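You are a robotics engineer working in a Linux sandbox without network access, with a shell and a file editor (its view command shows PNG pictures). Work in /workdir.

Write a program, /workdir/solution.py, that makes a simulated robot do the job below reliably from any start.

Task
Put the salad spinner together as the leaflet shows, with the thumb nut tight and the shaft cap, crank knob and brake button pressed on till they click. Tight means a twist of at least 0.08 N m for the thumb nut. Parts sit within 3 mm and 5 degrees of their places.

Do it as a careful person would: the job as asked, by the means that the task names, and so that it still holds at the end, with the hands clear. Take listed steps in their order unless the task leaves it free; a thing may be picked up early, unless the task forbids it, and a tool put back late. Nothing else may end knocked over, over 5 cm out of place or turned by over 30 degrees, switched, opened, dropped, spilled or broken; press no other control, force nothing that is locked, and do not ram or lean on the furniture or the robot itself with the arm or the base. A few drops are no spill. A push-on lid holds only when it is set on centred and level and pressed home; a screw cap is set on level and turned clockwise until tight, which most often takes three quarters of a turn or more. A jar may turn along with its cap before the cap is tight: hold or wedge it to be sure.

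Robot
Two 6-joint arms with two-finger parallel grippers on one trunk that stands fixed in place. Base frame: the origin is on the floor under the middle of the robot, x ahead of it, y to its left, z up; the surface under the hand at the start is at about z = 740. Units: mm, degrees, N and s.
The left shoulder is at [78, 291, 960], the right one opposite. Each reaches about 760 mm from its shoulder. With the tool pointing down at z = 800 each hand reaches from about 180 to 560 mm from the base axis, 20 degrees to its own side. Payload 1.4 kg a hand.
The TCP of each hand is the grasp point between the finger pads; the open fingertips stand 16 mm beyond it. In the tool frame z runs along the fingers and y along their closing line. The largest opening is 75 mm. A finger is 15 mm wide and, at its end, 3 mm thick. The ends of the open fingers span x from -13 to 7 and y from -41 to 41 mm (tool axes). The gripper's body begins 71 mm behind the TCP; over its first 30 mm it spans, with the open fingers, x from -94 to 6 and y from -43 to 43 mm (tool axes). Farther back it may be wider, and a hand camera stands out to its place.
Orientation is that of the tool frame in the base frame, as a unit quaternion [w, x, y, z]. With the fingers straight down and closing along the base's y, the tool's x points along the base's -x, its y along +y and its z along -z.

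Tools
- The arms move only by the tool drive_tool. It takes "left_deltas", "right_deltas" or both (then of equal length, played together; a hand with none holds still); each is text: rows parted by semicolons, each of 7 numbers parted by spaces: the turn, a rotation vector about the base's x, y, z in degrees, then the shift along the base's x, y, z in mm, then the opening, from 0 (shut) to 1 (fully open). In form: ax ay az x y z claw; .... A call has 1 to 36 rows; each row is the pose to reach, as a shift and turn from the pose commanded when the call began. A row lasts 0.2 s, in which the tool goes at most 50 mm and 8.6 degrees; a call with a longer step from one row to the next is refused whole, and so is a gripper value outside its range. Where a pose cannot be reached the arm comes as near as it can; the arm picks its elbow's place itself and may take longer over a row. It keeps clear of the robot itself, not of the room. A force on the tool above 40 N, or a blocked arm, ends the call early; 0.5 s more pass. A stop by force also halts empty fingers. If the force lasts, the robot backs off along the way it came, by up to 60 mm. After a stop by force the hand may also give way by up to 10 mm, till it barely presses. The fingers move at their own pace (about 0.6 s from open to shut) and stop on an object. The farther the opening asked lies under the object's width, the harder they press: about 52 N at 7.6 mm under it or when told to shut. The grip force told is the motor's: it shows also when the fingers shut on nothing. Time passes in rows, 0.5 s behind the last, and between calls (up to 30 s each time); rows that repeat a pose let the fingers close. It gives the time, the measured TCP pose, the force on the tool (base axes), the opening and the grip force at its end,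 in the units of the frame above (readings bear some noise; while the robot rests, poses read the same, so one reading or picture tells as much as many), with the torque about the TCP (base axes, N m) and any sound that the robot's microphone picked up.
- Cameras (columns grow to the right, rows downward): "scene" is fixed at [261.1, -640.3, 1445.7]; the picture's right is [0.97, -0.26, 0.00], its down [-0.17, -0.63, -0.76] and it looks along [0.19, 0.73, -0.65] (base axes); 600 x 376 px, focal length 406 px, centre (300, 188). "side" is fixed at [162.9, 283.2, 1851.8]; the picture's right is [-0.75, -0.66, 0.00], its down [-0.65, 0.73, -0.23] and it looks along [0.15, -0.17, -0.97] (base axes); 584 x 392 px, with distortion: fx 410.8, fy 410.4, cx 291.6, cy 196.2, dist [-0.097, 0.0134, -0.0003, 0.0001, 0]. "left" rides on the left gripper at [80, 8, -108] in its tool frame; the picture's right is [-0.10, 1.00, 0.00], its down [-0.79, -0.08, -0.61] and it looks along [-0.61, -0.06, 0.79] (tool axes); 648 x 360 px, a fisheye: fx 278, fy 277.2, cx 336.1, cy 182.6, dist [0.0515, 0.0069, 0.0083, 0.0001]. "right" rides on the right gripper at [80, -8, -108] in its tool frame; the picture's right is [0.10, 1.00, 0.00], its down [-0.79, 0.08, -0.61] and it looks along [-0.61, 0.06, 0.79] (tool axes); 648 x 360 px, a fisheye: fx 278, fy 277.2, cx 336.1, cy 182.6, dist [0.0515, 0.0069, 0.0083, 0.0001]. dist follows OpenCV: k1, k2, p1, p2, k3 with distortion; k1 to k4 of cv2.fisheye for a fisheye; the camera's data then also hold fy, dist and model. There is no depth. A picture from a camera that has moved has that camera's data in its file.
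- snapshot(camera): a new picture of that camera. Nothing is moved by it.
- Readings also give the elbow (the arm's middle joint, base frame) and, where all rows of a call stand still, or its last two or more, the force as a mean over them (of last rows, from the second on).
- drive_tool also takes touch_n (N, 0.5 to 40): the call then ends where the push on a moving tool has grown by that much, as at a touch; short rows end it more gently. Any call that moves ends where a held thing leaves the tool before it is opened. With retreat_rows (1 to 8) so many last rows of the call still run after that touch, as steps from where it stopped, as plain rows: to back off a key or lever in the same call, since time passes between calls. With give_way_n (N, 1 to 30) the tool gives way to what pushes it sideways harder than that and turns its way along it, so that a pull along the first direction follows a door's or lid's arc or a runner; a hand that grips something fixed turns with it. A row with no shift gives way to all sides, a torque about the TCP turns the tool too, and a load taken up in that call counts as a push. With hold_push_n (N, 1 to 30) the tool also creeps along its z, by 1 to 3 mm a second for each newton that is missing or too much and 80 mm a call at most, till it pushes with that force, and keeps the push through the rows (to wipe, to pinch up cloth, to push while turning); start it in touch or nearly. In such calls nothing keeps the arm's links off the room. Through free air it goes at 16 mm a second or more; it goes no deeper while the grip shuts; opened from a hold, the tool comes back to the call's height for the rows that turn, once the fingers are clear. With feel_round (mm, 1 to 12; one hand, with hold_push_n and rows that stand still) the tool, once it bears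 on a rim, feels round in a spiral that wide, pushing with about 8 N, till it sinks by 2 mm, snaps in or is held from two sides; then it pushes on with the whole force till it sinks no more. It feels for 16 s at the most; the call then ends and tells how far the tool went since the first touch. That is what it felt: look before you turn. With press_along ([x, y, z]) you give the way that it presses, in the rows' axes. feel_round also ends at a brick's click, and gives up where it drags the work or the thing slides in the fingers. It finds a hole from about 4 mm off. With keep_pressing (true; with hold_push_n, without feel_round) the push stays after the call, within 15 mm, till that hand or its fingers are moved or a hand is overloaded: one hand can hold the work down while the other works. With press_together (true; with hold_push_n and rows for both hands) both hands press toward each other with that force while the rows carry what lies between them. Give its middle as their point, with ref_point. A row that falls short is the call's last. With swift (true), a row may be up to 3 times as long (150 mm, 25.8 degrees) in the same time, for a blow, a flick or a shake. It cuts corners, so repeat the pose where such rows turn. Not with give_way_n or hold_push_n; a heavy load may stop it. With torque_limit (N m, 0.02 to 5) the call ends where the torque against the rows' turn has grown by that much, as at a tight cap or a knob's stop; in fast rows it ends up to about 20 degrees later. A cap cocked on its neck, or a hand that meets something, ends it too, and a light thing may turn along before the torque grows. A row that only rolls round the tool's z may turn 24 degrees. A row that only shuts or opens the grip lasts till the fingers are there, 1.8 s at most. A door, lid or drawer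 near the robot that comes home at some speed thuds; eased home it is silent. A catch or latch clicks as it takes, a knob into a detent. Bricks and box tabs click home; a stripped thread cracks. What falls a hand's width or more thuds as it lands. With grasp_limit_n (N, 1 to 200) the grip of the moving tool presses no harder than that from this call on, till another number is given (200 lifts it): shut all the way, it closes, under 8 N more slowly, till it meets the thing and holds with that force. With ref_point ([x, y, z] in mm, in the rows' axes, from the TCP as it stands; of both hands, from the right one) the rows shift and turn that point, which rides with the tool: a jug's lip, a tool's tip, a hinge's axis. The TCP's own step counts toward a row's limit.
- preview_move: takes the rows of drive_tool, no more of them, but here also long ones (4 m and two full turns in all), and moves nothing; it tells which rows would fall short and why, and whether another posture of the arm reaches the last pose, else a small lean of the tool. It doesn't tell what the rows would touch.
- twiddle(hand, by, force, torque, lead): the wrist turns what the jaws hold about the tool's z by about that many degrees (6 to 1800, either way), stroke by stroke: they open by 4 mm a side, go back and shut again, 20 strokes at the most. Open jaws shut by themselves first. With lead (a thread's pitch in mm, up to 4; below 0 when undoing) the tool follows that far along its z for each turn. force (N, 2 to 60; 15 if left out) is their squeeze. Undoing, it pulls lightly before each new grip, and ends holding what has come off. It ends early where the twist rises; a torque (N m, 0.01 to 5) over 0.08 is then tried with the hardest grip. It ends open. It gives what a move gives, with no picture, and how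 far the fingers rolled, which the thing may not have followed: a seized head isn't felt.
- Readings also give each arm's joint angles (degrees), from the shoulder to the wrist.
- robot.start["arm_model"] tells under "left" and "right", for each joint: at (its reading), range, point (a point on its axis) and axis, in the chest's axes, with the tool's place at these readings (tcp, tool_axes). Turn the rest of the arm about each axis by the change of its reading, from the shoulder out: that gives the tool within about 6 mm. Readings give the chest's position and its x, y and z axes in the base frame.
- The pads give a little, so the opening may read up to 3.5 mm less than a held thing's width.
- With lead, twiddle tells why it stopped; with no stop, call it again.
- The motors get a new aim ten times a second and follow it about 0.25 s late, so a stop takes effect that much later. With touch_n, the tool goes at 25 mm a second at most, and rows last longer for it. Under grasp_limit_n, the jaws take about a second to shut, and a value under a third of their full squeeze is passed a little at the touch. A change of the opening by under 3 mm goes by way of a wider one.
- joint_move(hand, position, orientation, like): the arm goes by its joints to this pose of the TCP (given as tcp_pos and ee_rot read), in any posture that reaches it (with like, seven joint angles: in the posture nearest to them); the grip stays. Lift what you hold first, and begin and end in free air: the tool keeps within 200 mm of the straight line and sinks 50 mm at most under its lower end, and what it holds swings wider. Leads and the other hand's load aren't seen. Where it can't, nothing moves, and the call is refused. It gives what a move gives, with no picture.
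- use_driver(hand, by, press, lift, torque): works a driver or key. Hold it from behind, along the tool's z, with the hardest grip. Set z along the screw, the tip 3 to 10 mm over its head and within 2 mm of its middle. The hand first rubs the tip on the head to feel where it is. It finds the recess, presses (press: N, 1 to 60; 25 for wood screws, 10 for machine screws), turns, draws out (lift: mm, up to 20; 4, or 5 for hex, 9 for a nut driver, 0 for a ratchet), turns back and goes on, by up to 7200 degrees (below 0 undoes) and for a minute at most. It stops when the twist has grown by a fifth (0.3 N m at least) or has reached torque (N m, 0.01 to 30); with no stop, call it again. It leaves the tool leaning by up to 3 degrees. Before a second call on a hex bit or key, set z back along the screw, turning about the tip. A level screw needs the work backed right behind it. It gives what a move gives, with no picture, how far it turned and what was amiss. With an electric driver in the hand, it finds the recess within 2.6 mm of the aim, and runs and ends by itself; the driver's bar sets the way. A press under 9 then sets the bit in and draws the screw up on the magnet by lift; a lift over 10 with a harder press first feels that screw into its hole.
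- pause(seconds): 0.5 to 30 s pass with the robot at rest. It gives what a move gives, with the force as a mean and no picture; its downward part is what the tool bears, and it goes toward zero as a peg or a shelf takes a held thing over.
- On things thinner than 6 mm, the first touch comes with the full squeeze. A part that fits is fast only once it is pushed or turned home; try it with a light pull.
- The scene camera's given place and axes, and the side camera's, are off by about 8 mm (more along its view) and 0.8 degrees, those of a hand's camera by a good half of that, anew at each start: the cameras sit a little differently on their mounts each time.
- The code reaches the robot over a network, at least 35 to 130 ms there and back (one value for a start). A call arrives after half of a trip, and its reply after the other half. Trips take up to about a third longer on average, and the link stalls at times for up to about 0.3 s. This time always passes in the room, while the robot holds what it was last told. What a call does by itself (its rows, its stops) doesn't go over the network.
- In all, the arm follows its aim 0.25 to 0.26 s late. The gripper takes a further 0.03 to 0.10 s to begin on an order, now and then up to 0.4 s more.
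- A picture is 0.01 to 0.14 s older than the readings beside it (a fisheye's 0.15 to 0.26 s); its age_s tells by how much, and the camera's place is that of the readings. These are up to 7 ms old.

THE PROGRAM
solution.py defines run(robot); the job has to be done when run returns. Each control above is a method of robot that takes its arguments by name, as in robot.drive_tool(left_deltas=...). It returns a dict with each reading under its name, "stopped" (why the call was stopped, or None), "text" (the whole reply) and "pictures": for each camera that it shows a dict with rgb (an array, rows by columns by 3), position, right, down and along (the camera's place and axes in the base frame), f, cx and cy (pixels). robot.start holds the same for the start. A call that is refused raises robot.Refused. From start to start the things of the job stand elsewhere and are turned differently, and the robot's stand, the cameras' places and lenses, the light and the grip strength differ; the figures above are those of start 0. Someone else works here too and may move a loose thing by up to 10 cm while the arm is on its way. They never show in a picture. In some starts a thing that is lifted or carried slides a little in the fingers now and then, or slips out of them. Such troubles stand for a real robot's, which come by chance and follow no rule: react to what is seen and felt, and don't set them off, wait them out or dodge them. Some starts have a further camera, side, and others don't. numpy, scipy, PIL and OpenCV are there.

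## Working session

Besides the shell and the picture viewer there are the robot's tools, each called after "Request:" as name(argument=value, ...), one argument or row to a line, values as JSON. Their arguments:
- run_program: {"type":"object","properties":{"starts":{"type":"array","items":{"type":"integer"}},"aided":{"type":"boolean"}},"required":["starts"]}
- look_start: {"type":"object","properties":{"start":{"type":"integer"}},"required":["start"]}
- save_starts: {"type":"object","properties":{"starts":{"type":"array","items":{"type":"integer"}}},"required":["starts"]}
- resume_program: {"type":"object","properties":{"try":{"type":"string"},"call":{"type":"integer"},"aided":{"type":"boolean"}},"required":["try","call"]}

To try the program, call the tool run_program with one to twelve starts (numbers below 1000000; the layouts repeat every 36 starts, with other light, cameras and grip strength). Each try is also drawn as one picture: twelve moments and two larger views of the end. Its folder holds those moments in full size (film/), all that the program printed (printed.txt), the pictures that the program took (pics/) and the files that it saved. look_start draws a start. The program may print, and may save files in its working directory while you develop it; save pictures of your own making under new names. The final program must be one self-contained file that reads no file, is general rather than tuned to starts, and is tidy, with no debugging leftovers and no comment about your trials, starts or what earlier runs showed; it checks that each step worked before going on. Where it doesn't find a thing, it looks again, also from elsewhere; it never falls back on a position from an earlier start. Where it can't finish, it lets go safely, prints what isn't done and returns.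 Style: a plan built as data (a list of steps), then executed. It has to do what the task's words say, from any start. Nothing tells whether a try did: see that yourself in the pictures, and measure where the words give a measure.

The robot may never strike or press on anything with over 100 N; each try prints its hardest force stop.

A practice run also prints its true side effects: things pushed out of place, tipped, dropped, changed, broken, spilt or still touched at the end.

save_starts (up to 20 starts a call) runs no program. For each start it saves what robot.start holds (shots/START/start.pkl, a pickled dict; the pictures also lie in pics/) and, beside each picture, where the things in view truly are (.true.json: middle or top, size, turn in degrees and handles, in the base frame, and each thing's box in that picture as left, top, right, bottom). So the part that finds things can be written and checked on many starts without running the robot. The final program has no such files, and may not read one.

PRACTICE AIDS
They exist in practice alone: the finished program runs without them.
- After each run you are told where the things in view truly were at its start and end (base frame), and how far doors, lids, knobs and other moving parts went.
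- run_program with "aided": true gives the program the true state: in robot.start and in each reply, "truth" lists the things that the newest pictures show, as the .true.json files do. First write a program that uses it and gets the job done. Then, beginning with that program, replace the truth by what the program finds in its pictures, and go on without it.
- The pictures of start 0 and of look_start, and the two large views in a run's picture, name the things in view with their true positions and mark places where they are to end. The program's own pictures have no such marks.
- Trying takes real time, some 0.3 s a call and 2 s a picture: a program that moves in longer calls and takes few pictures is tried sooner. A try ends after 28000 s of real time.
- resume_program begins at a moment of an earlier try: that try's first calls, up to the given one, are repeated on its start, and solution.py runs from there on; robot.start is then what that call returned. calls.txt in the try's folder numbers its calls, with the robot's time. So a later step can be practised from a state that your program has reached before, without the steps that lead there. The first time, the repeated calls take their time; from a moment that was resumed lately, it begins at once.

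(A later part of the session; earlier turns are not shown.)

```bash
cd /workdir; cat src/p4_world.py
```

```text
# ---------------------------------------------------------------- finding things

SIDES = ('left', 'right')
STRAY, STRAY_RANGE = np.array([.14, .09, .09, .1, .1, .1]), 25.
COLOUR = {'bowl': 'tinted', 'basket': 'green', 'disc': 'yellow', 'lid': 'white', 'wheel': 'red', 'gear': 'red',
          'cap': 'green', 'nut': 'black', 'knob': 'white', 'button': 'orange'}
LARGE = ('lid', 'disc', 'basket', 'bowl')
SMALL = ('wheel', 'gear', 'cap', 'nut', 'knob', 'button')
TOOTHED, TUMBLING = ('wheel', 'gear'), SMALL[1:]
HOLE = {'cap': 3.3, 'nut': 3.3, 'knob': 3.3, 'button': 6.3}
CELL = 3.
# For the search from above: the height of the part's mark, and (inner radius, outer radius, weight) of rings.
PATTERN = {
    'lid': (11, [(0, 88, 1), (102, 118, -1)]), 'disc': (10, [(0, 72, 1), (88, 104, -1)]),
    'basket': (45, [(0, 65, 1), (105, 125, -1)]), 'bowl': (1, [(57, 74, 1), (25, 48, -.6), (88, 100, -.4)]),
    'wheel': (10, [(0, 27, 1), (43, 52, -1)]), 'gear': (8, [(0, 11, 1), (22, 30, -1)]),
    'cap': (9, [(0, 8, 1), (19, 26, -1)]), 'nut': (9, [(0, 10, 1), (20, 27, -1)]),
    'knob': (31, [(0, 7, 1), (15, 22, -1)]), 'button': (8, [(0, 10, 1), (21, 28, -1)])}


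def window(inner, outer):
    half = int(outer / CELL) + 1
    distance = CELL * np.hypot(*np.ogrid[-half:half + 1, -half:half + 1])
    inside = ((distance >= inner) & (distance <= outer)).astype(np.float32)
    return inside / inside.sum()


def phases(name):
    """Guesses for a toothed part: turned by a third of a tooth either way."""
    return [(name, np.eye(6)[5] * SHAPES[name].period / way) for way in (3, -3) if name in TOOTHED]


class World:
    """Where the parts are and how the arms' readings err."""

    def __init__(self):
        self.belief, self.bodies, self.stances = Belief(), {}, {}
        self.count, self.gains = 0, {side: np.ones(3) for side in SIDES}
        for side in SIDES:
            self.belief.reset((side, 'mount'), [3, 3, 5.5, .35, .35, .35])
            self.belief.reset((side, 'zero'), np.full(6, 1.8))
            self.belief.reset((side, 'base'), np.full(3, 6.))
            self.belief.reset((side, 'sag'), [0, .03, .04, .3, .35, .3], [0, .055, .02, .5, .7, .5])

    def note(self, stances):
        """Takes note of the arms' postures for a picture."""
        for side, stance in stances.items():
            earlier = self.stances.get(side)
            way = 1e3 if earlier is None else norm(stance.joints - earlier.joints)
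            if way < .15:
                stance.stray = earlier.stray
            else:
                self.count += 1
                stance.stray = 'stray', self.count
                if earlier is None:
                    self.belief.reset(stance.stray, STRAY)
                else:
                    self.belief.follow(stance.stray, earlier.stray, .93 * math.exp(-way / STRAY_RANGE), STRAY)
            self.stances[side] = stance
        return dict(self.stances)

    def accept(self, fit):
        self.belief = fit.belief
        for name, body in self.bodies.items():
            body.rest = body.rest @ nudge(self.belief[name])
            self.belief.mean[self.belief.at[name]] = 0
        current = [stance.stray for stance in self.stances.values()]
        for key in [k for k in self.belief.at if k[0] == 'stray' and k[1] < self.count - 4 and k not in current]:
            self.belief.drop(key)

    def put(self, name, rest, spread, carrier=None):
        self.bodies[name] = Body(carrier, rest)
        self.belief.reset(name, spread)

    def frame(self, name):
        """The pose of a thing that is not held."""
        body = self.bodies[name]
        return body.rest if body.carrier is None else self.frame(body.carrier) @ body.rest

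    def middle(self, name):
        return carry(self.frame(name), Z * SHAPES[name].height / 2)

    def root(self, name):
        carrier = self.bodies[name].carrier
        return self.root(carrier) if carrier in self.bodies else carrier or name

    def group(self, root):
        return [name for name in self.bodies if self.root(name) == root]

    def sight(self, picture, belief=None):
        return Sight(picture, self.bodies, belief or self.belief)

    def outlined(self, names):
        """The clear bowl's outline is of use only while it is empty."""
        return [name for name in names if name != 'bowl' or self.group(name) == [name]]

    def fit(self, pictures, names, reaches=(6, 4, 2.5, 1.5, 1.5), guesses=(), start=None):
        """The best fit from a start, or from a guess: a thing and a change of its pose."""
        names, fits = self.outlined(names), []
        for name, change in [(None, 0), *guesses]:
            mean = (start or self.belief).mean.copy()
            mean[self.belief.at.get(name, [])] += change
            fits.append(fit_outlines(pictures, self.bodies, self.belief, names, reaches, mean))
        return max(fits, key=lambda fit: fit.share(*names))

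    def refit(self, pictures, names):
        """A fit that allows for the cameras being much farther off than usual."""
        prior = self.belief.copy()
        for picture in pictures:
            prior.loosen(picture.stances[picture.side].stray, 6 * STRAY)
        return fit_outlines(pictures, self.bodies, prior, self.outlined(names), (16, 12, 9, 6, 4, 2.5, 1.5, 1.5))

    def overhead(self, pictures, colour, xs, ys, heights, but):
        """For each picture, a colour's map on a level surface, and where nothing known hides it."""
        cells = grid(xs, ys)
        points = np.c_[cells, heights(cells)]
        for picture in pictures:
            sight = self.sight(picture)
            coarse = grid(range(0, picture.rgb.shape[0], 4), range(0, picture.rgb.shape[1], 4))[:, ::-1]
            depths = sight.cast(coarse, but)[0].reshape(-(-picture.rgb.shape[0] // 4), -1)
            depths = cv2.erode(np.minimum(depths, 5e3).astype(np.float32), np.ones((3, 3)))
            spots, away = sight.project(points), norm(points - sight.eye)
            seen = picture.contains(spots) & (pixels(depths, spots / 4) > away - 3)
            sharpness = np.clip((sight.eye[2] - points[:, 2]) / away * (400 / away) ** 2, 0, 2)
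            like = pixels(likeness(colour, picture.rgb).astype(np.float32), spots)
            yield [a.reshape(len(xs), -1).astype(np.float32) for a in (like * seen, seen, sharpness)]

    def ground(self, places, part=None):
        """The height of the board or the table at these places, or of what is built where a small part may lie."""
        if 'board' not in self.bodies:
            return np.full(places.shape[:-1], BOARD_TOP)
        x, y = np.moveaxis(places[..., :2] - self.bodies['board'].rest[:2, 3], -1, 0)
        heights = np.where((x > BOARD_FRONT) & (abs(y) < BOARD_SIDE), BOARD_TOP, TABLE_TOP)
        for plate in ('lid', 'wheel') if part in SMALL else ():
            if plate != part and plate in self.group('bowl'):
                top = carry(self.frame(plate), 11 * Z)
                heights = np.where(norm(places[..., :2] - top[:2]) < SHAPES[plate].radius - 3, top[2], heights)
        return heights

    def search(self, name, pictures, around=None, within=150.):
        """The likeliest places of a part as (score, foot), best first."""
        lift, but = PATTERN[name][0], [name, 'board']
        if name in LARGE and name in self.bodies and self.root(name) == 'bowl':
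            lift += self.frame(name)[2, 3] - BOARD_TOP
            but += self.group('bowl')
        low, high = np.array([150., -640]), np.array([780., 680])
        if 'board' in self.bodies:
            board = self.bodies['board'].rest[:2, 3]
            low, high = board + [TABLE_FRONT - 5, -600], board + [190, 600]
        if around is not None:
            low, high = np.maximum(low, around[:2] - within), np.minimum(high, around[:2] + within)
        border = PATTERN[name][1][-1][1]
        xs, ys = (np.arange(a - border, b + border, CELL) for a, b in zip(low, high))
        total, weights = 0, .3
        for like, seen, sharpness in self.overhead(pictures, COLOUR[name], xs, ys,
                                                   lambda cells: self.ground(cells, name) + lift, but):
            score, covered = 0, 1
            for inner, outer, weight in PATTERN[name][1]:
                area = cv2.filter2D(seen, -1, window(inner, outer))
                score = score + weight * cv2.filter2D(like, -1, window(inner, outer)) / np.maximum(area, .02)
                covered = covered * ramp(area, *((.3, .9) if weight > 0 else (0, .3)))
            total, weights = total + score * covered * sharpness, weights + covered * sharpness
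        score, cells = (total / weights).ravel(), grid(xs, ys)
        score[((cells < low) | (cells > high)).any(1)] = 0
        found = []
        for _ in range(5):
            best = cells[score.argmax()]
            found.append((score.max(), np.r_[best, self.ground(best, name)]))
            score[norm(cells - best) < border] = 0
        return found

    def amount(self, pictures, colour, points, but, belief=None):
        """The mean likeness at points (any shape, the last but one axis is averaged) where they are in view."""
        total, count = 0, 1e-6
        for picture in pictures:
            sight = self.sight(picture, belief)
            flat = points.reshape(-1, 3)
            spots = sight.project(flat)
            seen = picture.contains(spots) & (sight.cast(spots, but)[0] > norm(flat - sight.eye) - 3)
            like = likeness(colour, pixels(picture.rgb, spots))
            total = total + (like * seen).reshape(points.shape[:-1]).sum(-1)
            count = count + seen.reshape(points.shape[:-1]).sum(-1)
        return total / count

    def find_handle(self, pictures, frame):
        """The lid's pose with the turn that its green handle shows."""
        yaws = np.arange(0, 360, 3)
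        patch = grid((-6, 0, 6), range(-30, 31, 10), (26, 35)) + [*HANDLE, 0]
        options = frame @ pose(axes=about(Z, yaws))
        green = self.amount(pictures, 'green', carry(options, patch), ['lid'])
        return options[(green + np.roll(green, 3) + np.roll(green, -3)).argmax()]

    def find_pin(self, pictures, habit):
        """Turns the wheel by whole teeth to where its metal pin shows grey against the red plate.

        Habit speaks for the present turn. Returns the best turn's lead over the next best.
        """
        frame, turns = self.frame('wheel'), pose(axes=about(Z, np.arange(26) * 360 / 26))
        pin = carry(turns, np.concatenate([ring(1.8, 5, z) for z in range(14, 25, 2)]) + [*CRANK_PIN, 0])
        score = np.r_[habit, np.zeros(25)]
        for picture in pictures:
            sight = self.sight(picture)
            rays, spots = pin - carry(inverse(frame), sight.eye), sight.project(carry(frame, pin))
            depths = sight.cast(spots.reshape(-1, 2), ['wheel'])[0].reshape(26, -1)
            seen = picture.contains(spots) & (depths > norm(rays) - 3)
            on_plate = seen & (norm((pin + rays * (11 - pin[..., 2:]) / rays[..., 2:])[..., :2]) < 28.5)
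            if on_plate.any():
                grey = np.log(pixels(picture.rgb, spots) + 8) @ [-1, .5, .5]
                plate = np.where(on_plate, grey, np.median(grey[on_plate]))
                beside = (np.roll(plate, 2, 0) + np.roll(plate, -2, 0)) / 2
                hint = np.clip(grey - beside - .17, -.17, .35 * on_plate) * seen
                score += hint.sum(1) * min(1, 200 / norm(rays[0, 0])) ** 2
        self.turn_to('wheel', frame @ turns[score.argmax()])
        return np.diff(np.sort(score))[-1]

    def find_mount(self, picture):
        """A first guess of how the camera sits, from the outlines of the fingers."""
        sight, key = self.sight(picture), (picture.side, 'mount')
        steps = grid(np.arange(-9, 9.1, .75), np.arange(-9, 9.1, .75), np.arange(-15, 15.1, 1.5))
        dark, score = np.log(picture.rgb.max(-1) + 8), 0
        for way in FINGERS:
            points, _, normals, _ = sight.outline((picture.side, way))
            points = carry(sight.to_camera @ sight.frame((picture.side, way))[0], points)
            spots = picture.project(points - steps[:, None])
            step = pixels(dark, spots + 1.5 * normals) - pixels(dark, spots - 1.5 * normals)
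            score = score + np.clip(step, -.5, .5).sum(1)
        return key, steps, score

    def find_board(self, pictures):
        """The board's place from its edges and the table's, near the bowl that stands on it."""
        guess = self.bodies['bowl'].rest[:3, 3] * [1, 1, 0] + [-45, 0, BOARD_TOP]
        self.put('board', pose(guess), [3, 3, 0, 0, 0, .2])
        points, _, _, outward = SHAPES['board'].edges[SHAPES['board'].is_mark].transpose(1, 0, 2)
        steps = np.arange(-120, 120, 1.5)
        for axis in (X, Y):
            edge, score = abs(outward @ axis) > .5, 0
            for picture in pictures:
                sight = self.sight(picture)
                trial = points[edge] + guess + steps[:, None, None] * axis
                spots = [sight.project(trial + way * outward[edge]) for way in (-2, 2)]
                inside, outside = (np.log(pixels(picture.rgb, s)[..., 2] + 8) for s in spots)
                score = score + (np.clip(inside - outside, -.3, .3) * picture.contains(spots[0])).sum(1)
            guess = guess + axis * steps[(score * np.exp(-(steps / 150) ** 2)).argmax()]
        self.put('board', pose(guess), [3, 3, 0, 0, 0, .2])

    def calibrate(self, pictures):
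        """Finds the large parts in pictures from many postures, and with them the arms' errors."""
        fingers = list(product(SIDES, FINGERS))
        for side in SIDES:
            guesses = [self.find_mount(p) for p in pictures if p.side == side]
            key, steps, _ = guesses[0]
            self.belief.mean[self.belief.at[key][:3]] = steps[sum(score for _, _, score in guesses).argmax()]
        for name in LARGE:
            score, foot = self.search(name, pictures)[0]
            if score < .1:
                raise Trouble(f'the {name} is not to be seen')
            lean = 5 if name in ('lid', 'disc') else 0
            self.put(name, pose(foot), [15, 15, lean + .2, lean + .1, lean + .1, 8 * (name == 'lid')])
        self.bodies['lid'].rest = self.find_handle(pictures, self.bodies['lid'].rest)
        prior = self.belief
        self.belief = self.fit(pictures, fingers, (2.5, 1.5)).belief
        self.belief = self.fit(pictures, LARGE, (24, 20, 16, 12, 8, 6, 4, 3)).belief
        lid = self.sight(pictures[0]).frame('lid')[0]
        self.bodies['lid'].rest = self.find_handle(pictures, lid) @ inverse(nudge(self.belief['lid']))
        self.find_board(pictures)
        prior.reset('board', self.belief.spread('board'))
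        fit = fit_outlines(pictures, self.bodies, prior, fingers + ['board', *LARGE], (4, 3, 2, 1.5, 1.5),
                           self.belief.mean)
        if min(fit.share(name) for name in LARGE) < .25:
            raise Trouble('the pictures do not agree')
        self.accept(fit)
        self.balance(pictures)
        return fit

    def balance(self, pictures):
        """Takes each camera's colour cast out, by the colour of the board."""
        points = carry(self.bodies['board'].rest, grid(range(-150, 100, 20), range(-400, 400, 20), [0]))
        for side in SIDES:
            own, colours = [p for p in pictures if p.side == side], []
            for picture in own:
                sight = self.sight(picture)
                spots = sight.project(points)
                colours += list(pixels(picture.rgb, spots[picture.contains(spots) & (sight.cast(spots)[1] == 'wood')]))
            cast = np.log(np.array(colours) + 8) - WOOD
            gains = np.exp(-np.median(cast - cast[:, 1:2], axis=0))
            self.gains[side] *= gains
            for picture in own:
                picture.rgb *= gains

    def rests(self, name, foot):
        """The ways in which a part may rest near a place, as (pose, spread, handicap)."""
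        shape, around = SHAPES[name], ring(SHAPES[name].radius + 12, 16)
        levels = self.ground(foot + around) if foot[2] < 800 else foot[2:]
        options = [(pose(np.r_[foot[:2], level]), [8, 8, .3, .3, .3, shape.twist], 0) for level in set(levels)]

        def tipped(way, tilt, height, spread):
            axes = about(Z, way) @ about(Y, tilt) @ about(Z, -way * (name == 'lid'))
            options.append((pose(np.r_[foot[:2], height] - axes[:, 2] * shape.height / 2, axes), spread, .05))

        if len(set(levels)) > 1:
            downhill = 90 * round(heading(around[levels == TABLE_TOP].mean(0)) / 90)
            for tilt in (20, 45) if name in TUMBLING else (600 / shape.radius,):
                tipped(downhill, tilt, 748 + shape.height / 2, [8, 8, 4, 8, 8, shape.twist])
        for way, level in product(range(0, 180, 30) if name in TUMBLING else (), set(levels)):
            tipped(way, 90, level + shape.radius, [1, 8, 8, 12, 2, 2 * shape.twist])
        return options

    def choose(self, name, pictures, options, carrier=None, reach=10, along=()):
        """Sets a part to the option that fits best. Returns that fit, and its lead over other tilts."""
        names, trials = {name, *along}, []
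        for rest, spread, handicap in options:
            self.put(name, rest, spread, carrier)
            fit = self.fit(pictures, names, [r for r in (24, 20, 16, 13, 10, 8, 6, 4) if r <= reach])
            fit = self.fit(pictures, names, (2.5, 2, 1.5), phases(name), fit.belief)
            axis = (rest @ nudge(fit.belief[name]))[:3, 2]
            trials.append((fit.share(*names) - handicap, axis, rest, spread, fit))
        score, axis, rest, spread, fit = max(trials, key=lambda trial: trial[0])
        self.put(name, rest, spread, carrier)
        return (self.fit(pictures, names, (2.5, 2, 1.5, 1.5), phases(name), fit.belief),
                score - max((trial[0] for trial in trials if abs(trial[1] @ axis) < .92), default=0))

    def find_hole(self, name, pictures):
        """Turns a part over if the sharp ring of its hole, which is in the foot alone, shows at the wrong end.

        Returns how much speaks for the outcome.
        """
        radii = HOLE[name] + np.arange(-2.5, 3.1, .5)
        smooth = np.vander(radii, 3) @ np.linalg.pinv(np.vander(radii, 3))
        evidence = .4 * self.frame(name)[2, 2]
        for picture, (height, way) in product(pictures, ((0, -1), (SHAPES[name].height, 1))):
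            sight = self.sight(picture)
            frame = sight.frame(name)[0]
            spokes = carry(frame, np.concatenate([ring(radius, 24, height) for radius in radii]))
            spots, away = sight.project(spokes), norm(spokes - sight.eye)
            seen = (picture.contains(spots) & (sight.cast(spots, [name])[0] > away - 1)).reshape(-1, 24).all(0)
            if seen.sum() >= 7:
                logs = np.log(pixels(picture.rgb, spots) + 12).reshape(-1, 24, 3)[:, seen]
                rough = np.median(np.sqrt(((logs - np.tensordot(smooth, logs, 1)) ** 2).mean((0, 2))))
                view = ramp(way * unit(sight.eye - spokes[0]) @ frame[:3, 2], .3, .55) * min(1, 200 / away[0]) ** 4
                evidence -= way * view * np.clip(np.log(rough / .015 + 1e-3), -1, 1)
        if evidence < 0:
            self.turn_over(name)
        return abs(evidence)

    def turn_to(self, name, frame):
        """Gives a part another pose of the same outline."""
        body, at = self.bodies[name], self.belief.at[name]
        change = inverse(self.frame(name)) @ frame
        body.rest, step = body.rest @ change, np.eye(len(self.belief.mean))
        step[np.ix_(at, at)] = np.linalg.solve(motions(change), motions(np.eye(4)))
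        self.belief.cov = step @ self.belief.cov @ step.T

    def turn_over(self, name):
        self.turn_to(name, self.frame(name) @ pose(Z * SHAPES[name].height, about(X, 180)))
```

```bash
cd /workdir; cat src/p5_arms.py; cat src/p2_shapes.py
```

```text
# ---------------------------------------------------------------- the arms

FULL_OPENING = 75.
LAG = np.array([.18, .45, .3, .2, .2, .2])
PRELOAD = np.array([.9, 1.3, 1.3, 1.1, 1., 1.])
STIFFNESS = np.array([80., 80, 80, 10, 10, 10])  # N m a radian
MOST_BEND = 7.2  # degrees; with a joint much farther from its command, the arm counts as blocked


class Slip(Trouble):
    """A held part has left the fingers."""


class Arm:
    """One arm. Joint angles are as read; tool poses are true ones, by what the world believes."""

    def __init__(self, robot, world, side, readings):
        self.robot, self.world, self.side, self.readings = robot, world, side, readings
        self.chain = Chain(readings['arm_model'][side], readings['chest position'])
        self.aim, self.opening, self.held, self.held_width = self.read, FULL_OPENING, None, 0.
        self.lead, self.trim, self.clicked = np.zeros(6), np.zeros(6), False
        camera = readings['pictures'][side]
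        axes = Rotation.from_matrix(np.array([camera['right'], camera['down'], camera['along']]).T).as_matrix()
        self.mount = inverse(self.read) @ pose(camera['position'], axes)

    @property
    def read(self):
        axes = Rotation.from_quat(np.roll(self.readings[self.side + '_ee_rot'], -1)).as_matrix()
        return pose(self.readings[self.side + '_tcp_pos'], axes)

    @property
    def joints(self):
        return self.chain.joints(self.read)

    @property
    def width(self):
        return self.readings[self.side + '_width']

    @property
    def tool(self):
        return self.tool_at(self.joints)

    def errors(self, joints):
        belief, last = self.world.belief, self.world.stances.get(self.side)
        errors = belief[self.side, 'zero'] + belief[self.side, 'sag'] * self.chain.weight_torques(joints)
        if last is None:
            return errors
        return errors + belief[last.stray] * np.exp(-norm(joints - last.joints) / STRAY_RANGE)[..., None]

    def tool_at(self, joints):
        return shifted(self.chain.tool(joints + self.errors(joints)), self.world.belief[self.side, 'base'])

    def joints_for(self, tool, rough=False):
        true = self.chain.joints(shifted(tool, -self.world.belief[self.side, 'base']))
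        guess = true - self.world.belief[self.side, 'zero']
        return guess if rough else true - self.errors(guess)

    def outward(self, place):
        return heading(place - self.chain.base)

    def call(self, control, **arguments):
        try:
            reply = getattr(self.robot, control)(**arguments)
        except self.robot.Refused as refusal:
            raise Trouble(f'the robot refused a move: {refusal}') from None
        self.readings.update(reply)
        for sound in re.findall('snap|click|pop', str(reply.get('heard'))):
            self.clicked = sound != 'pop'
        if self.held and self.opening == 0 and self.width < self.held_width - 5:
            self.aim = None
            raise Slip(f'the {self.held} slipped out')
        return reply

    def relax(self):
        """Makes the measured pose the commanded one, which takes the load off."""
        read, self.lead, self.trim = self.read, np.zeros(6), np.zeros(6)
        self.call('joint_move', hand=self.side, position=read[:3, 3].tolist(),
                  orientation=np.roll(Rotation.from_matrix(read[:3, :3]).as_quat(), 1).tolist(),
                  like=list(self.readings[self.side + '_joint angles']))
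        self.aim = read

    def drive(self, poses, origin, **options):
        rows = np.c_[turn_of(poses[:, :3, :3] @ origin[:3, :3].T), poses[:, :3, 3] - origin[:3, 3],
                     np.full(len(poses), self.opening / FULL_OPENING)]
        text = ';'.join(' '.join(f'{value:.3f}' for value in row) for row in rows)
        self.aim = None
        return self.call('drive_tool', **{self.side + '_deltas': text}, **options)

    def rows_along(self, path):
        """Joint angles to command along a path, with the joints' friction made up for."""
        rows = []
        for start, end in zip([self.joints, *path], path):
            tools = self.chain.tool(np.linspace(start, end, 9))
            effort = 8 * max(norm(np.diff(tools[:, :3, 3], axis=0)).max() / 38,
                             norm(turn_of(tools[1:, :3, :3] @ np.swapaxes(tools[:-1, :3, :3], 1, 2))).max() / 7.6)
            parts = np.linspace(0, 1, 2 if effort <= 1 else math.ceil(1.6 * effort) + 1)[1:]
            parts -= .5 * np.sin(2 * np.pi * parts) / (2 * np.pi)
            self.lead = np.where(abs(end - start) > .15, LAG * np.sign(end - start), self.lead)
            rows += list(start + np.outer(parts, end - start) + self.lead + self.trim)
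        return np.array(rows)

    def follow(self, path):
        if self.aim is None:
            self.relax()
        poses = self.chain.tool(self.rows_along([*path, path[-1]]))
        for part in np.array_split(poses, math.ceil(len(poses) / 16)):
            if self.aim is None:
                self.relax()
            reply = self.drive(part, self.aim)
            short = 'out of reach' in reply['text']
            if reply['stopped'] or (short and norm((self.read - part[-1])[:3, 3]) > 10):
                raise Trouble(f'the {self.side} arm did not get through')
            self.aim = None if short else part[-1]

    def glide(self, target, height):
        """Goes straight up or down by a height to the target, as far as the arm reaches."""
        ways = np.linspace(-height, 0, math.ceil(abs(height) / 12) + 1)[1:]
        path = self.joints_for(shifted(target, np.outer(ways, Z)))
        path = path[np.minimum.accumulate(self.chain.margin(path)) > -2]
        if len(path):
            self.follow(path)

    def rise(self, height):
        self.glide(shifted(self.tool, Z * height), height)

    def settle(self, target, tolerance):
        """Comes to the target with every joint moving as it would on the way further down."""
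        goal = self.joints_for(target)
        if self.chain.margin(goal) < -2:
            raise Trouble(f'the {self.side} arm does not reach')
        sinking = self.joints_for(shifted(target, -Z)) - goal
        backs = np.where(sinking > -.002, 1, -1) * np.maximum(PRELOAD, np.outer(range(6, 40, 2), abs(sinking)))
        back = backs[np.argmax(self.tool_at(goal - backs)[:, 2, 3] > target[2, 3] + 5)]
        for _ in range(6):
            self.follow(goal - np.outer([1, 1, .7, .45, .25, .1, .02, 0], back))
            miss = (self.tool - target)[:3, 3]
            if norm(miss[:2]) < tolerance and abs(miss[2]) < 2:
                return
            self.trim = np.clip(self.trim + .7 * (goal - self.joints), -1.5, 1.5)

    def swing(self, centre, degrees):
        """The joint path that turns the tool about the upright through a point."""
        angles = np.linspace(0, degrees, math.ceil(abs(degrees) / 7.5) + 1)[1:]
        return self.joints_for(spun(self.tool, centre, about(Z, angles)))

    def circle(self, tools, last):
        """Goes along poses that lie round a part, from the nearest of them to the one named."""
        first = np.argmax(tools[:, :3, 1] @ self.tool[:3, 1])
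        self.follow(self.joints_for(tools[np.linspace(first, last, abs(last - first) + 1).round().astype(int)]))

    def bends(self, joints, force):
        """How far the soft joints yield under a push straight down. To spare the wrist, it may lean as the hand does."""
        points, axes, tool = self.chain.links(joints)
        tip, leans = carry(tool, [12 * Z]), np.arange(0, .56, .025)
        pushes = force * (leans[:, None] * unit((tip - points[..., 4:5, :]) * [1, 1, 0]) - Z)
        options = np.degrees(pushes @ np.swapaxes(np.cross(axes, tip - points), -1, -2) / 1000 / STIFFNESS)
        least = (np.maximum(abs(options[..., 3:]).max(-1), MOST_BEND) + leans).argmin(-1)
        bends = np.take_along_axis(options, least[..., None, None], -2)[..., 0, :]
        return bends * np.minimum(1, MOST_BEND / abs(bends).max(-1, keepdims=True))

    def bear_down(self, force, shares):
        """Pushes on what the hand bears on, with one share of a force after the other."""
        if self.aim is None:
            self.relax()
        joints = self.chain.joints(self.aim)
        poses = self.chain.tool(joints + np.outer(shares, self.bends(joints, force)))
        self.aim = None if self.drive(poses, self.aim)['stopped'] else poses[-1]

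    def press(self, force, rows=10, path=None, **options):
        """Creeps down until it pushes with a force, standing still or along a path. A firm push is built up first."""
        lower = self.chain.tool(self.joints_for(shifted(self.tool, -5 * Z)))
        down, start = unit((lower - self.read)[:3, 3]), self.joints + self.lead + self.trim
        course = np.array([start, *([start] * rows if path is None else self.rows_along(path))])
        if force > 4:
            self.bear_down(force, (.35, .7, 1))
            course += self.bends(course, force)
        poses = self.chain.tool(course)
        return self.drive(poses[1:], poses[0], hold_push_n=force, press_along=down.tolist(), **options)

    def set_fingers(self, opening, **options):
        if self.aim is None:
            self.relax()
        aim, self.opening = self.aim, min(opening, FULL_OPENING)
        self.drive(aim[None], aim, **options)
        self.aim = aim


# ---------------------------------------------------------------- shapes

@dataclass
class Solid:
    """A convex piece. Each edge sample holds its place, its tangent and its two faces' normals."""
    colour: str
    corners: np.ndarray
    planes: np.ndarray
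    edges: np.ndarray
    opaque: bool = True

    def gap(self, points):
        return (points @ self.planes[:, :3].T + self.planes[:, 3]).max(-1)

    def skin(self):
        return np.r_[self.corners, self.edges[:, 0]]


@dataclass
class Tube:
    """A cone, or with a thin wall the side of a cup."""
    radii: tuple
    heights: tuple
    wall: float = 1e3
    at: tuple = (0, 0)

    def gap(self, points):
        z = points[..., 2]
        off = norm(points[..., :2] - self.at) - np.interp(z, self.heights, self.radii)
        return np.maximum.reduce([off, -off - self.wall, z - self.heights[1], self.heights[0] - z])

    def skin(self):
        inner = [(r, self.heights[0]) for r in np.arange(self.radii[0] - 20, max(0, self.radii[0] - self.wall), -20)]
        return np.concatenate([ring(r, int(8 + r / 3), z) for r, z in [*zip(self.radii, self.heights), *inner]]
                              ) + [*self.at, 0]


def rod(radius, low, high, at=(0, 0)):
    return Tube((radius, radius), (low, high), at=at)


def samples(points, tangents, one, other):
    return np.stack(np.broadcast_arrays(points, tangents, one, other), -2).reshape(-1, 4, 3)


def drum(colour, radius, low, high, top=None, at=(0, 0), opaque=True):
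    top = radius if top is None else top
    count, shift = int(np.clip(top * 2.4, 12, 96)), np.r_[at, 0]
    slope = Z * (radius - top) / (high - low)
    out = ring(1, count)
    edges = [samples(out * r + Z * z + shift, np.cross(Z, out), unit(out + slope), face)
             for r, z, face in ((radius, low, -Z), (top, high, Z))]
    out, rungs = ring(1, 36), int(np.clip((high - low) / 3, 0, 8))
    for part in (np.arange(rungs) + .5) / max(rungs, 1):
        points = out * (radius + (top - radius) * part) + Z * (low + (high - low) * part) + shift
        edges.append(samples(points, unit(Z * (high - low) + out * (top - radius)),
                             unit(ring(1, 36, phase=.5) + slope), unit(ring(1, 36, phase=-.5) + slope)))
    out = ring(1, min(count, 48))
    corners = np.r_[out * radius + Z * low, out * top + Z * high] + shift
    sides = unit(out + slope)
    planes = np.r_[np.c_[sides, -(sides * corners[:len(out)]).sum(1)], [[0, 0, -1, low], [0, 0, 1, -high]]]
    return Solid(colour, corners, planes, np.concatenate(edges), opaque)


def prism(colour, corners, spacing=4., opaque=True):
    corners = np.array(corners, float)
    planes = np.unique(ConvexHull(corners).equations.round(5), axis=0)
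    touching = abs(corners @ planes[:, :3].T + planes[:, 3]) < 1e-2
    edges = []
    for a, b in combinations(range(len(planes)), 2):
        ends = corners[touching[:, a] & touching[:, b]]
        if len(ends) == 2:
            count = round(norm(ends[1] - ends[0]) / spacing)
            points = ends[0] + np.outer((np.arange(count) + .5) / max(count, 1), ends[1] - ends[0])
            edges.append(samples(points, unit(ends[1] - ends[0]), planes[a, :3], planes[b, :3]))
    return Solid(colour, corners, planes, np.concatenate(edges), opaque)


def block(colour, xs, ys, zs, spacing=4., opaque=True):
    return prism(colour, list(product(xs, ys, zs)), spacing, opaque)


def teeth(count, root, tip, half_width, low, high):
    tooth = [(r, side * w, z) for r, w, zs in ((root - .5, half_width, (low, high)), (tip, .55, (low + 1.5, high - 1.5)))
             for side in (1, -1) for z in zs]
    return [prism('red', tooth @ about(Z, 360 * (i + .5) / count).T, 6.) for i in range(count)]


def handle():
    def level(height, inset):
        return [(HANDLE[0] + way * (4 + x), side * (29.2 + y), height) for way, side in product((1, -1), repeat=2)
                for x, y, _ in ring(4 - inset, 8)[:3]]
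    return prism('green', level(11, 0) + level(32.8, 0) + level(35.3, 2.5), 3.)


def mark(colour, points, tangents, facing=Z):
    """A flat contour with the named colour on its left; it hides nothing."""
    return colour, samples(points, tangents, facing, np.cross(tangents, facing))


def round_mark(colour, radius, height, count, inside=1, facing=Z):
    out = ring(1, count)
    return mark(colour, out * radius + Z * height, np.cross(facing, out) * inside, facing)


def straight_mark(colour, start, end, count):
    start, end = np.array(start, float), np.array(end, float)
    return mark(colour, start + np.outer((np.arange(count) + .5) / count, end - start), unit(end - start))


class Shape:
    def __init__(self, solids, marks=(), period=0., creased=False):
        self.solids, self.period, self.twist = solids, period, min(period / 2, 12)
        self.corners = np.concatenate([s.corners for s in solids])
        self.height = self.corners[:, 2].max()
        self.radius = norm(self.corners[:, :2]).max()
        self.middle = (self.corners.min(0) + self.corners.max(0)) / 2
        self.extent = norm(self.corners - self.middle).max()
        outlines = [(s.colour, s.edges) for s in solids if s.colour not in ('', 'plain')]
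        contours = outlines + list(marks)
        self.edges = np.concatenate([np.zeros((0, 4, 3))] + [e for _, e in contours])
        self.colours = np.array([c for c, e in contours for _ in e], dtype='U8')
        self.is_mark = np.arange(len(self.edges)) >= sum(len(edges) for _, edges in outlines)
        self.is_crease = creased & ~self.is_mark & (abs((self.edges[:, 2] * self.edges[:, 3]).sum(1)) < .3)
        self.planes = np.concatenate([s.planes for s in solids])
        self.starts = np.cumsum([0] + [len(s.planes) for s in solids[:-1]])
        self.opaque = np.array([s.opaque for s in solids])
        self.solid_colours = np.array([s.colour for s in solids], dtype='U8')

    def hit(self, origin, rays):
        """Depth and colour of the first opaque solid on each ray."""
        rate, room = rays @ self.planes[:, :3].T + 1e-12, -(self.planes[:, :3] @ origin + self.planes[:, 3])
        depth = room / rate
        enter = np.maximum.reduceat(np.where(rate < 0, depth, -np.inf), self.starts, axis=1)
        leave = np.minimum.reduceat(np.where(rate > 0, depth, np.inf), self.starts, axis=1)
        enter[(enter >= leave) | (enter <= 0) | ~self.opaque] = np.inf
        return enter.min(1), self.solid_colours[enter.argmin(1)]


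STUD, PEG, HANDLE, CRANK_PIN = (46.3, 0.), (0., -60.), (-45.9, 0.), (25., 0.)
BOARD_FRONT, BOARD_BACK, BOARD_SIDE, TABLE_FRONT = -164.4, 150., 429.3, -204.2

SHAPES = {
    'board': Shape(
        [block('', (BOARD_FRONT, 165), (-BOARD_SIDE, BOARD_SIDE), (-12, 0), 500.),
         block('', (BOARD_BACK, 165), (-BOARD_SIDE, BOARD_SIDE), (0, 26), 500.)],
        [straight_mark('light', (BOARD_FRONT, BOARD_SIDE, 0), (BOARD_FRONT, -BOARD_SIDE, 0), 70),
         straight_mark('any', (TABLE_FRONT, BOARD_SIDE, -12), (TABLE_FRONT, -BOARD_SIDE, -12), 50),
         straight_mark('light', (BOARD_FRONT, -BOARD_SIDE, 0), (BOARD_BACK, -BOARD_SIDE, 0), 20),
         straight_mark('light', (BOARD_BACK, BOARD_SIDE, 0), (BOARD_FRONT, BOARD_SIDE, 0), 20)]),
    'bowl': Shape(
        [drum('', 76, 0, 95, top=89, opaque=False), drum('white', 15.8, 7.2, 8.4)],
        [round_mark('tinted', 60.3, .6, 60, inside=-1), round_mark('any', 88.7, 95.4, 72)]),
    'basket': Shape([drum('tinted', 63.6, 0, 70, top=77.2), drum('tinted', 78.2, 70, 75.6, top=79.4)]),
    'disc': Shape([drum('yellow', 78.9, 7, 9.8), drum('', 70, 0, 7), drum('yellow', 6, 10, 21.5),
                   drum('metal', 4.3, 21.5, 32), drum('metal', 3, 32, 42)]),
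    'lid': Shape(
        [drum('plain', 93.5, 3, 11.1), handle(), drum('metal', 4, 11.2, 32, at=STUD),
         drum('metal', 2.6, 32, 42.5, at=STUD), drum('metal', 6, 11.2, 18.5, at=PEG)],
        [round_mark('white', 93.5, 11.1, 96), round_mark('any', 6.6, 11.2, 12)], period=360),
    'gear': Shape([drum('red', 9.6, 0, 12)] + teeth(10, 9.6, 14.6, 2.1, 0, 12),
                  [round_mark('crease', radius, height, int(2 * radius), facing=facing)
                   for radius in (4.4, 9.6) for height, facing in ((0, -Z), (12, Z))], period=36),
    'wheel': Shape([drum('red', 29.6, 0, 11), drum('red', 9, 11, 21), drum('metal', 3, 11, 24, at=CRANK_PIN)]
                   + teeth(26, 29.6, 34.5, 2.1, .5, 10.5),
                   [round_mark('crease', radius, height, int(8 + radius))
                    for radius, height in ((29.7, 11), (8.4, 21), (4.2, 21))], period=360 / 26),
    'cap': Shape([drum('green', 9.75, .3, 16)], creased=True),
    'nut': Shape([drum('black', 11.75, 0, 16)], creased=True),
    'knob': Shape([drum('pale', 8.9, .4, 30), drum('pale', 8.9, 30, 32, top=7.8)], [round_mark('crease', 7.8, 32, 20)]),
    'button': Shape([drum('orange', 12.75, 0, 12.1), drum('orange', 12.75, 12.1, 14, top=5)], creased=True),
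}
TOOTHLESS = {'gear': Shape([drum('red', 13, .5, 11.5)]), 'wheel': Shape([drum('red', 33, 1, 10), drum('red', 9, 10, 21)])}


def finger(side):
    outline = [(6.27, 0, 15), (-5.4, 0, 15), (6.27, 2.72, 15), (-5.4, 2.72, 15),
               (6.27, 0, -11), (-27.6, 0, -11), (6.27, 7.3, -11), (-20, 7.3, -11)]
    root = outline[4:] + [(6.27, 0, -71), (-79, 0, -71), (6.27, 24, -52), (6.27, 24, -71), (-60, 20, -71)]
    return Shape([prism('black', np.multiply(outline, (1, side, 1)), 2.5),
                  prism('', np.multiply(root, (1, side, 1)), 50.)])


FINGERS = {1: finger(1), -1: finger(-1)}
PALM = Shape([block('', (-94, 7), (-45, 45), (-105, -68), 25.), block('', (-25, 8), (-62, 62), (-82, -64), 25.),
              block('', (-76, -12), (-32, 32), (-190, -105), 45.), block('', (-12, 70), (-8, 8), (-124, -108), 25.),
              block('', (68, 104), (-22, 22), (-134, -98), 20.)])

# The room that each thing takes up. The table and the leaflet behind it go with the board.
BULK = {
    'board': SHAPES['board'].solids + [
        block('', (TABLE_FRONT, 900), (-900, 900), (-50, -12), 5e3),
        prism('', [(x, y, z) for y in (-330, 330) for x, z in ((190, -12), (400, -12), (260, 270), (400, 270))], 5e3)],
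    'bowl': [Tube((76, 90), (0, 96), 4), rod(76, 0, 8)],
    'basket': [Tube((63, 80), (0, 76), 5), rod(63, 0, 4), rod(10, 0, 62)],
    'disc': [rod(79, 0, 10), rod(6, 10, 22), rod(4.6, 22, 42)],
    'lid': [rod(94, 0, 11), block('', (-54, -38), (-33, 33), (11, 35), 20.), rod(4, 11, 43, STUD), rod(6, 11, 19, PEG)],
    'wheel': [rod(34.5, 0, 11), rod(9, 11, 21), rod(3, 11, 24, CRANK_PIN)],
    **{name: [rod(SHAPES[name].radius, 0, SHAPES[name].height)] for name in ('gear', 'cap', 'nut', 'knob', 'button')}}
SKIN = {name: np.concatenate([piece.skin() for piece in pieces]) for name, pieces in BULK.items()}
```

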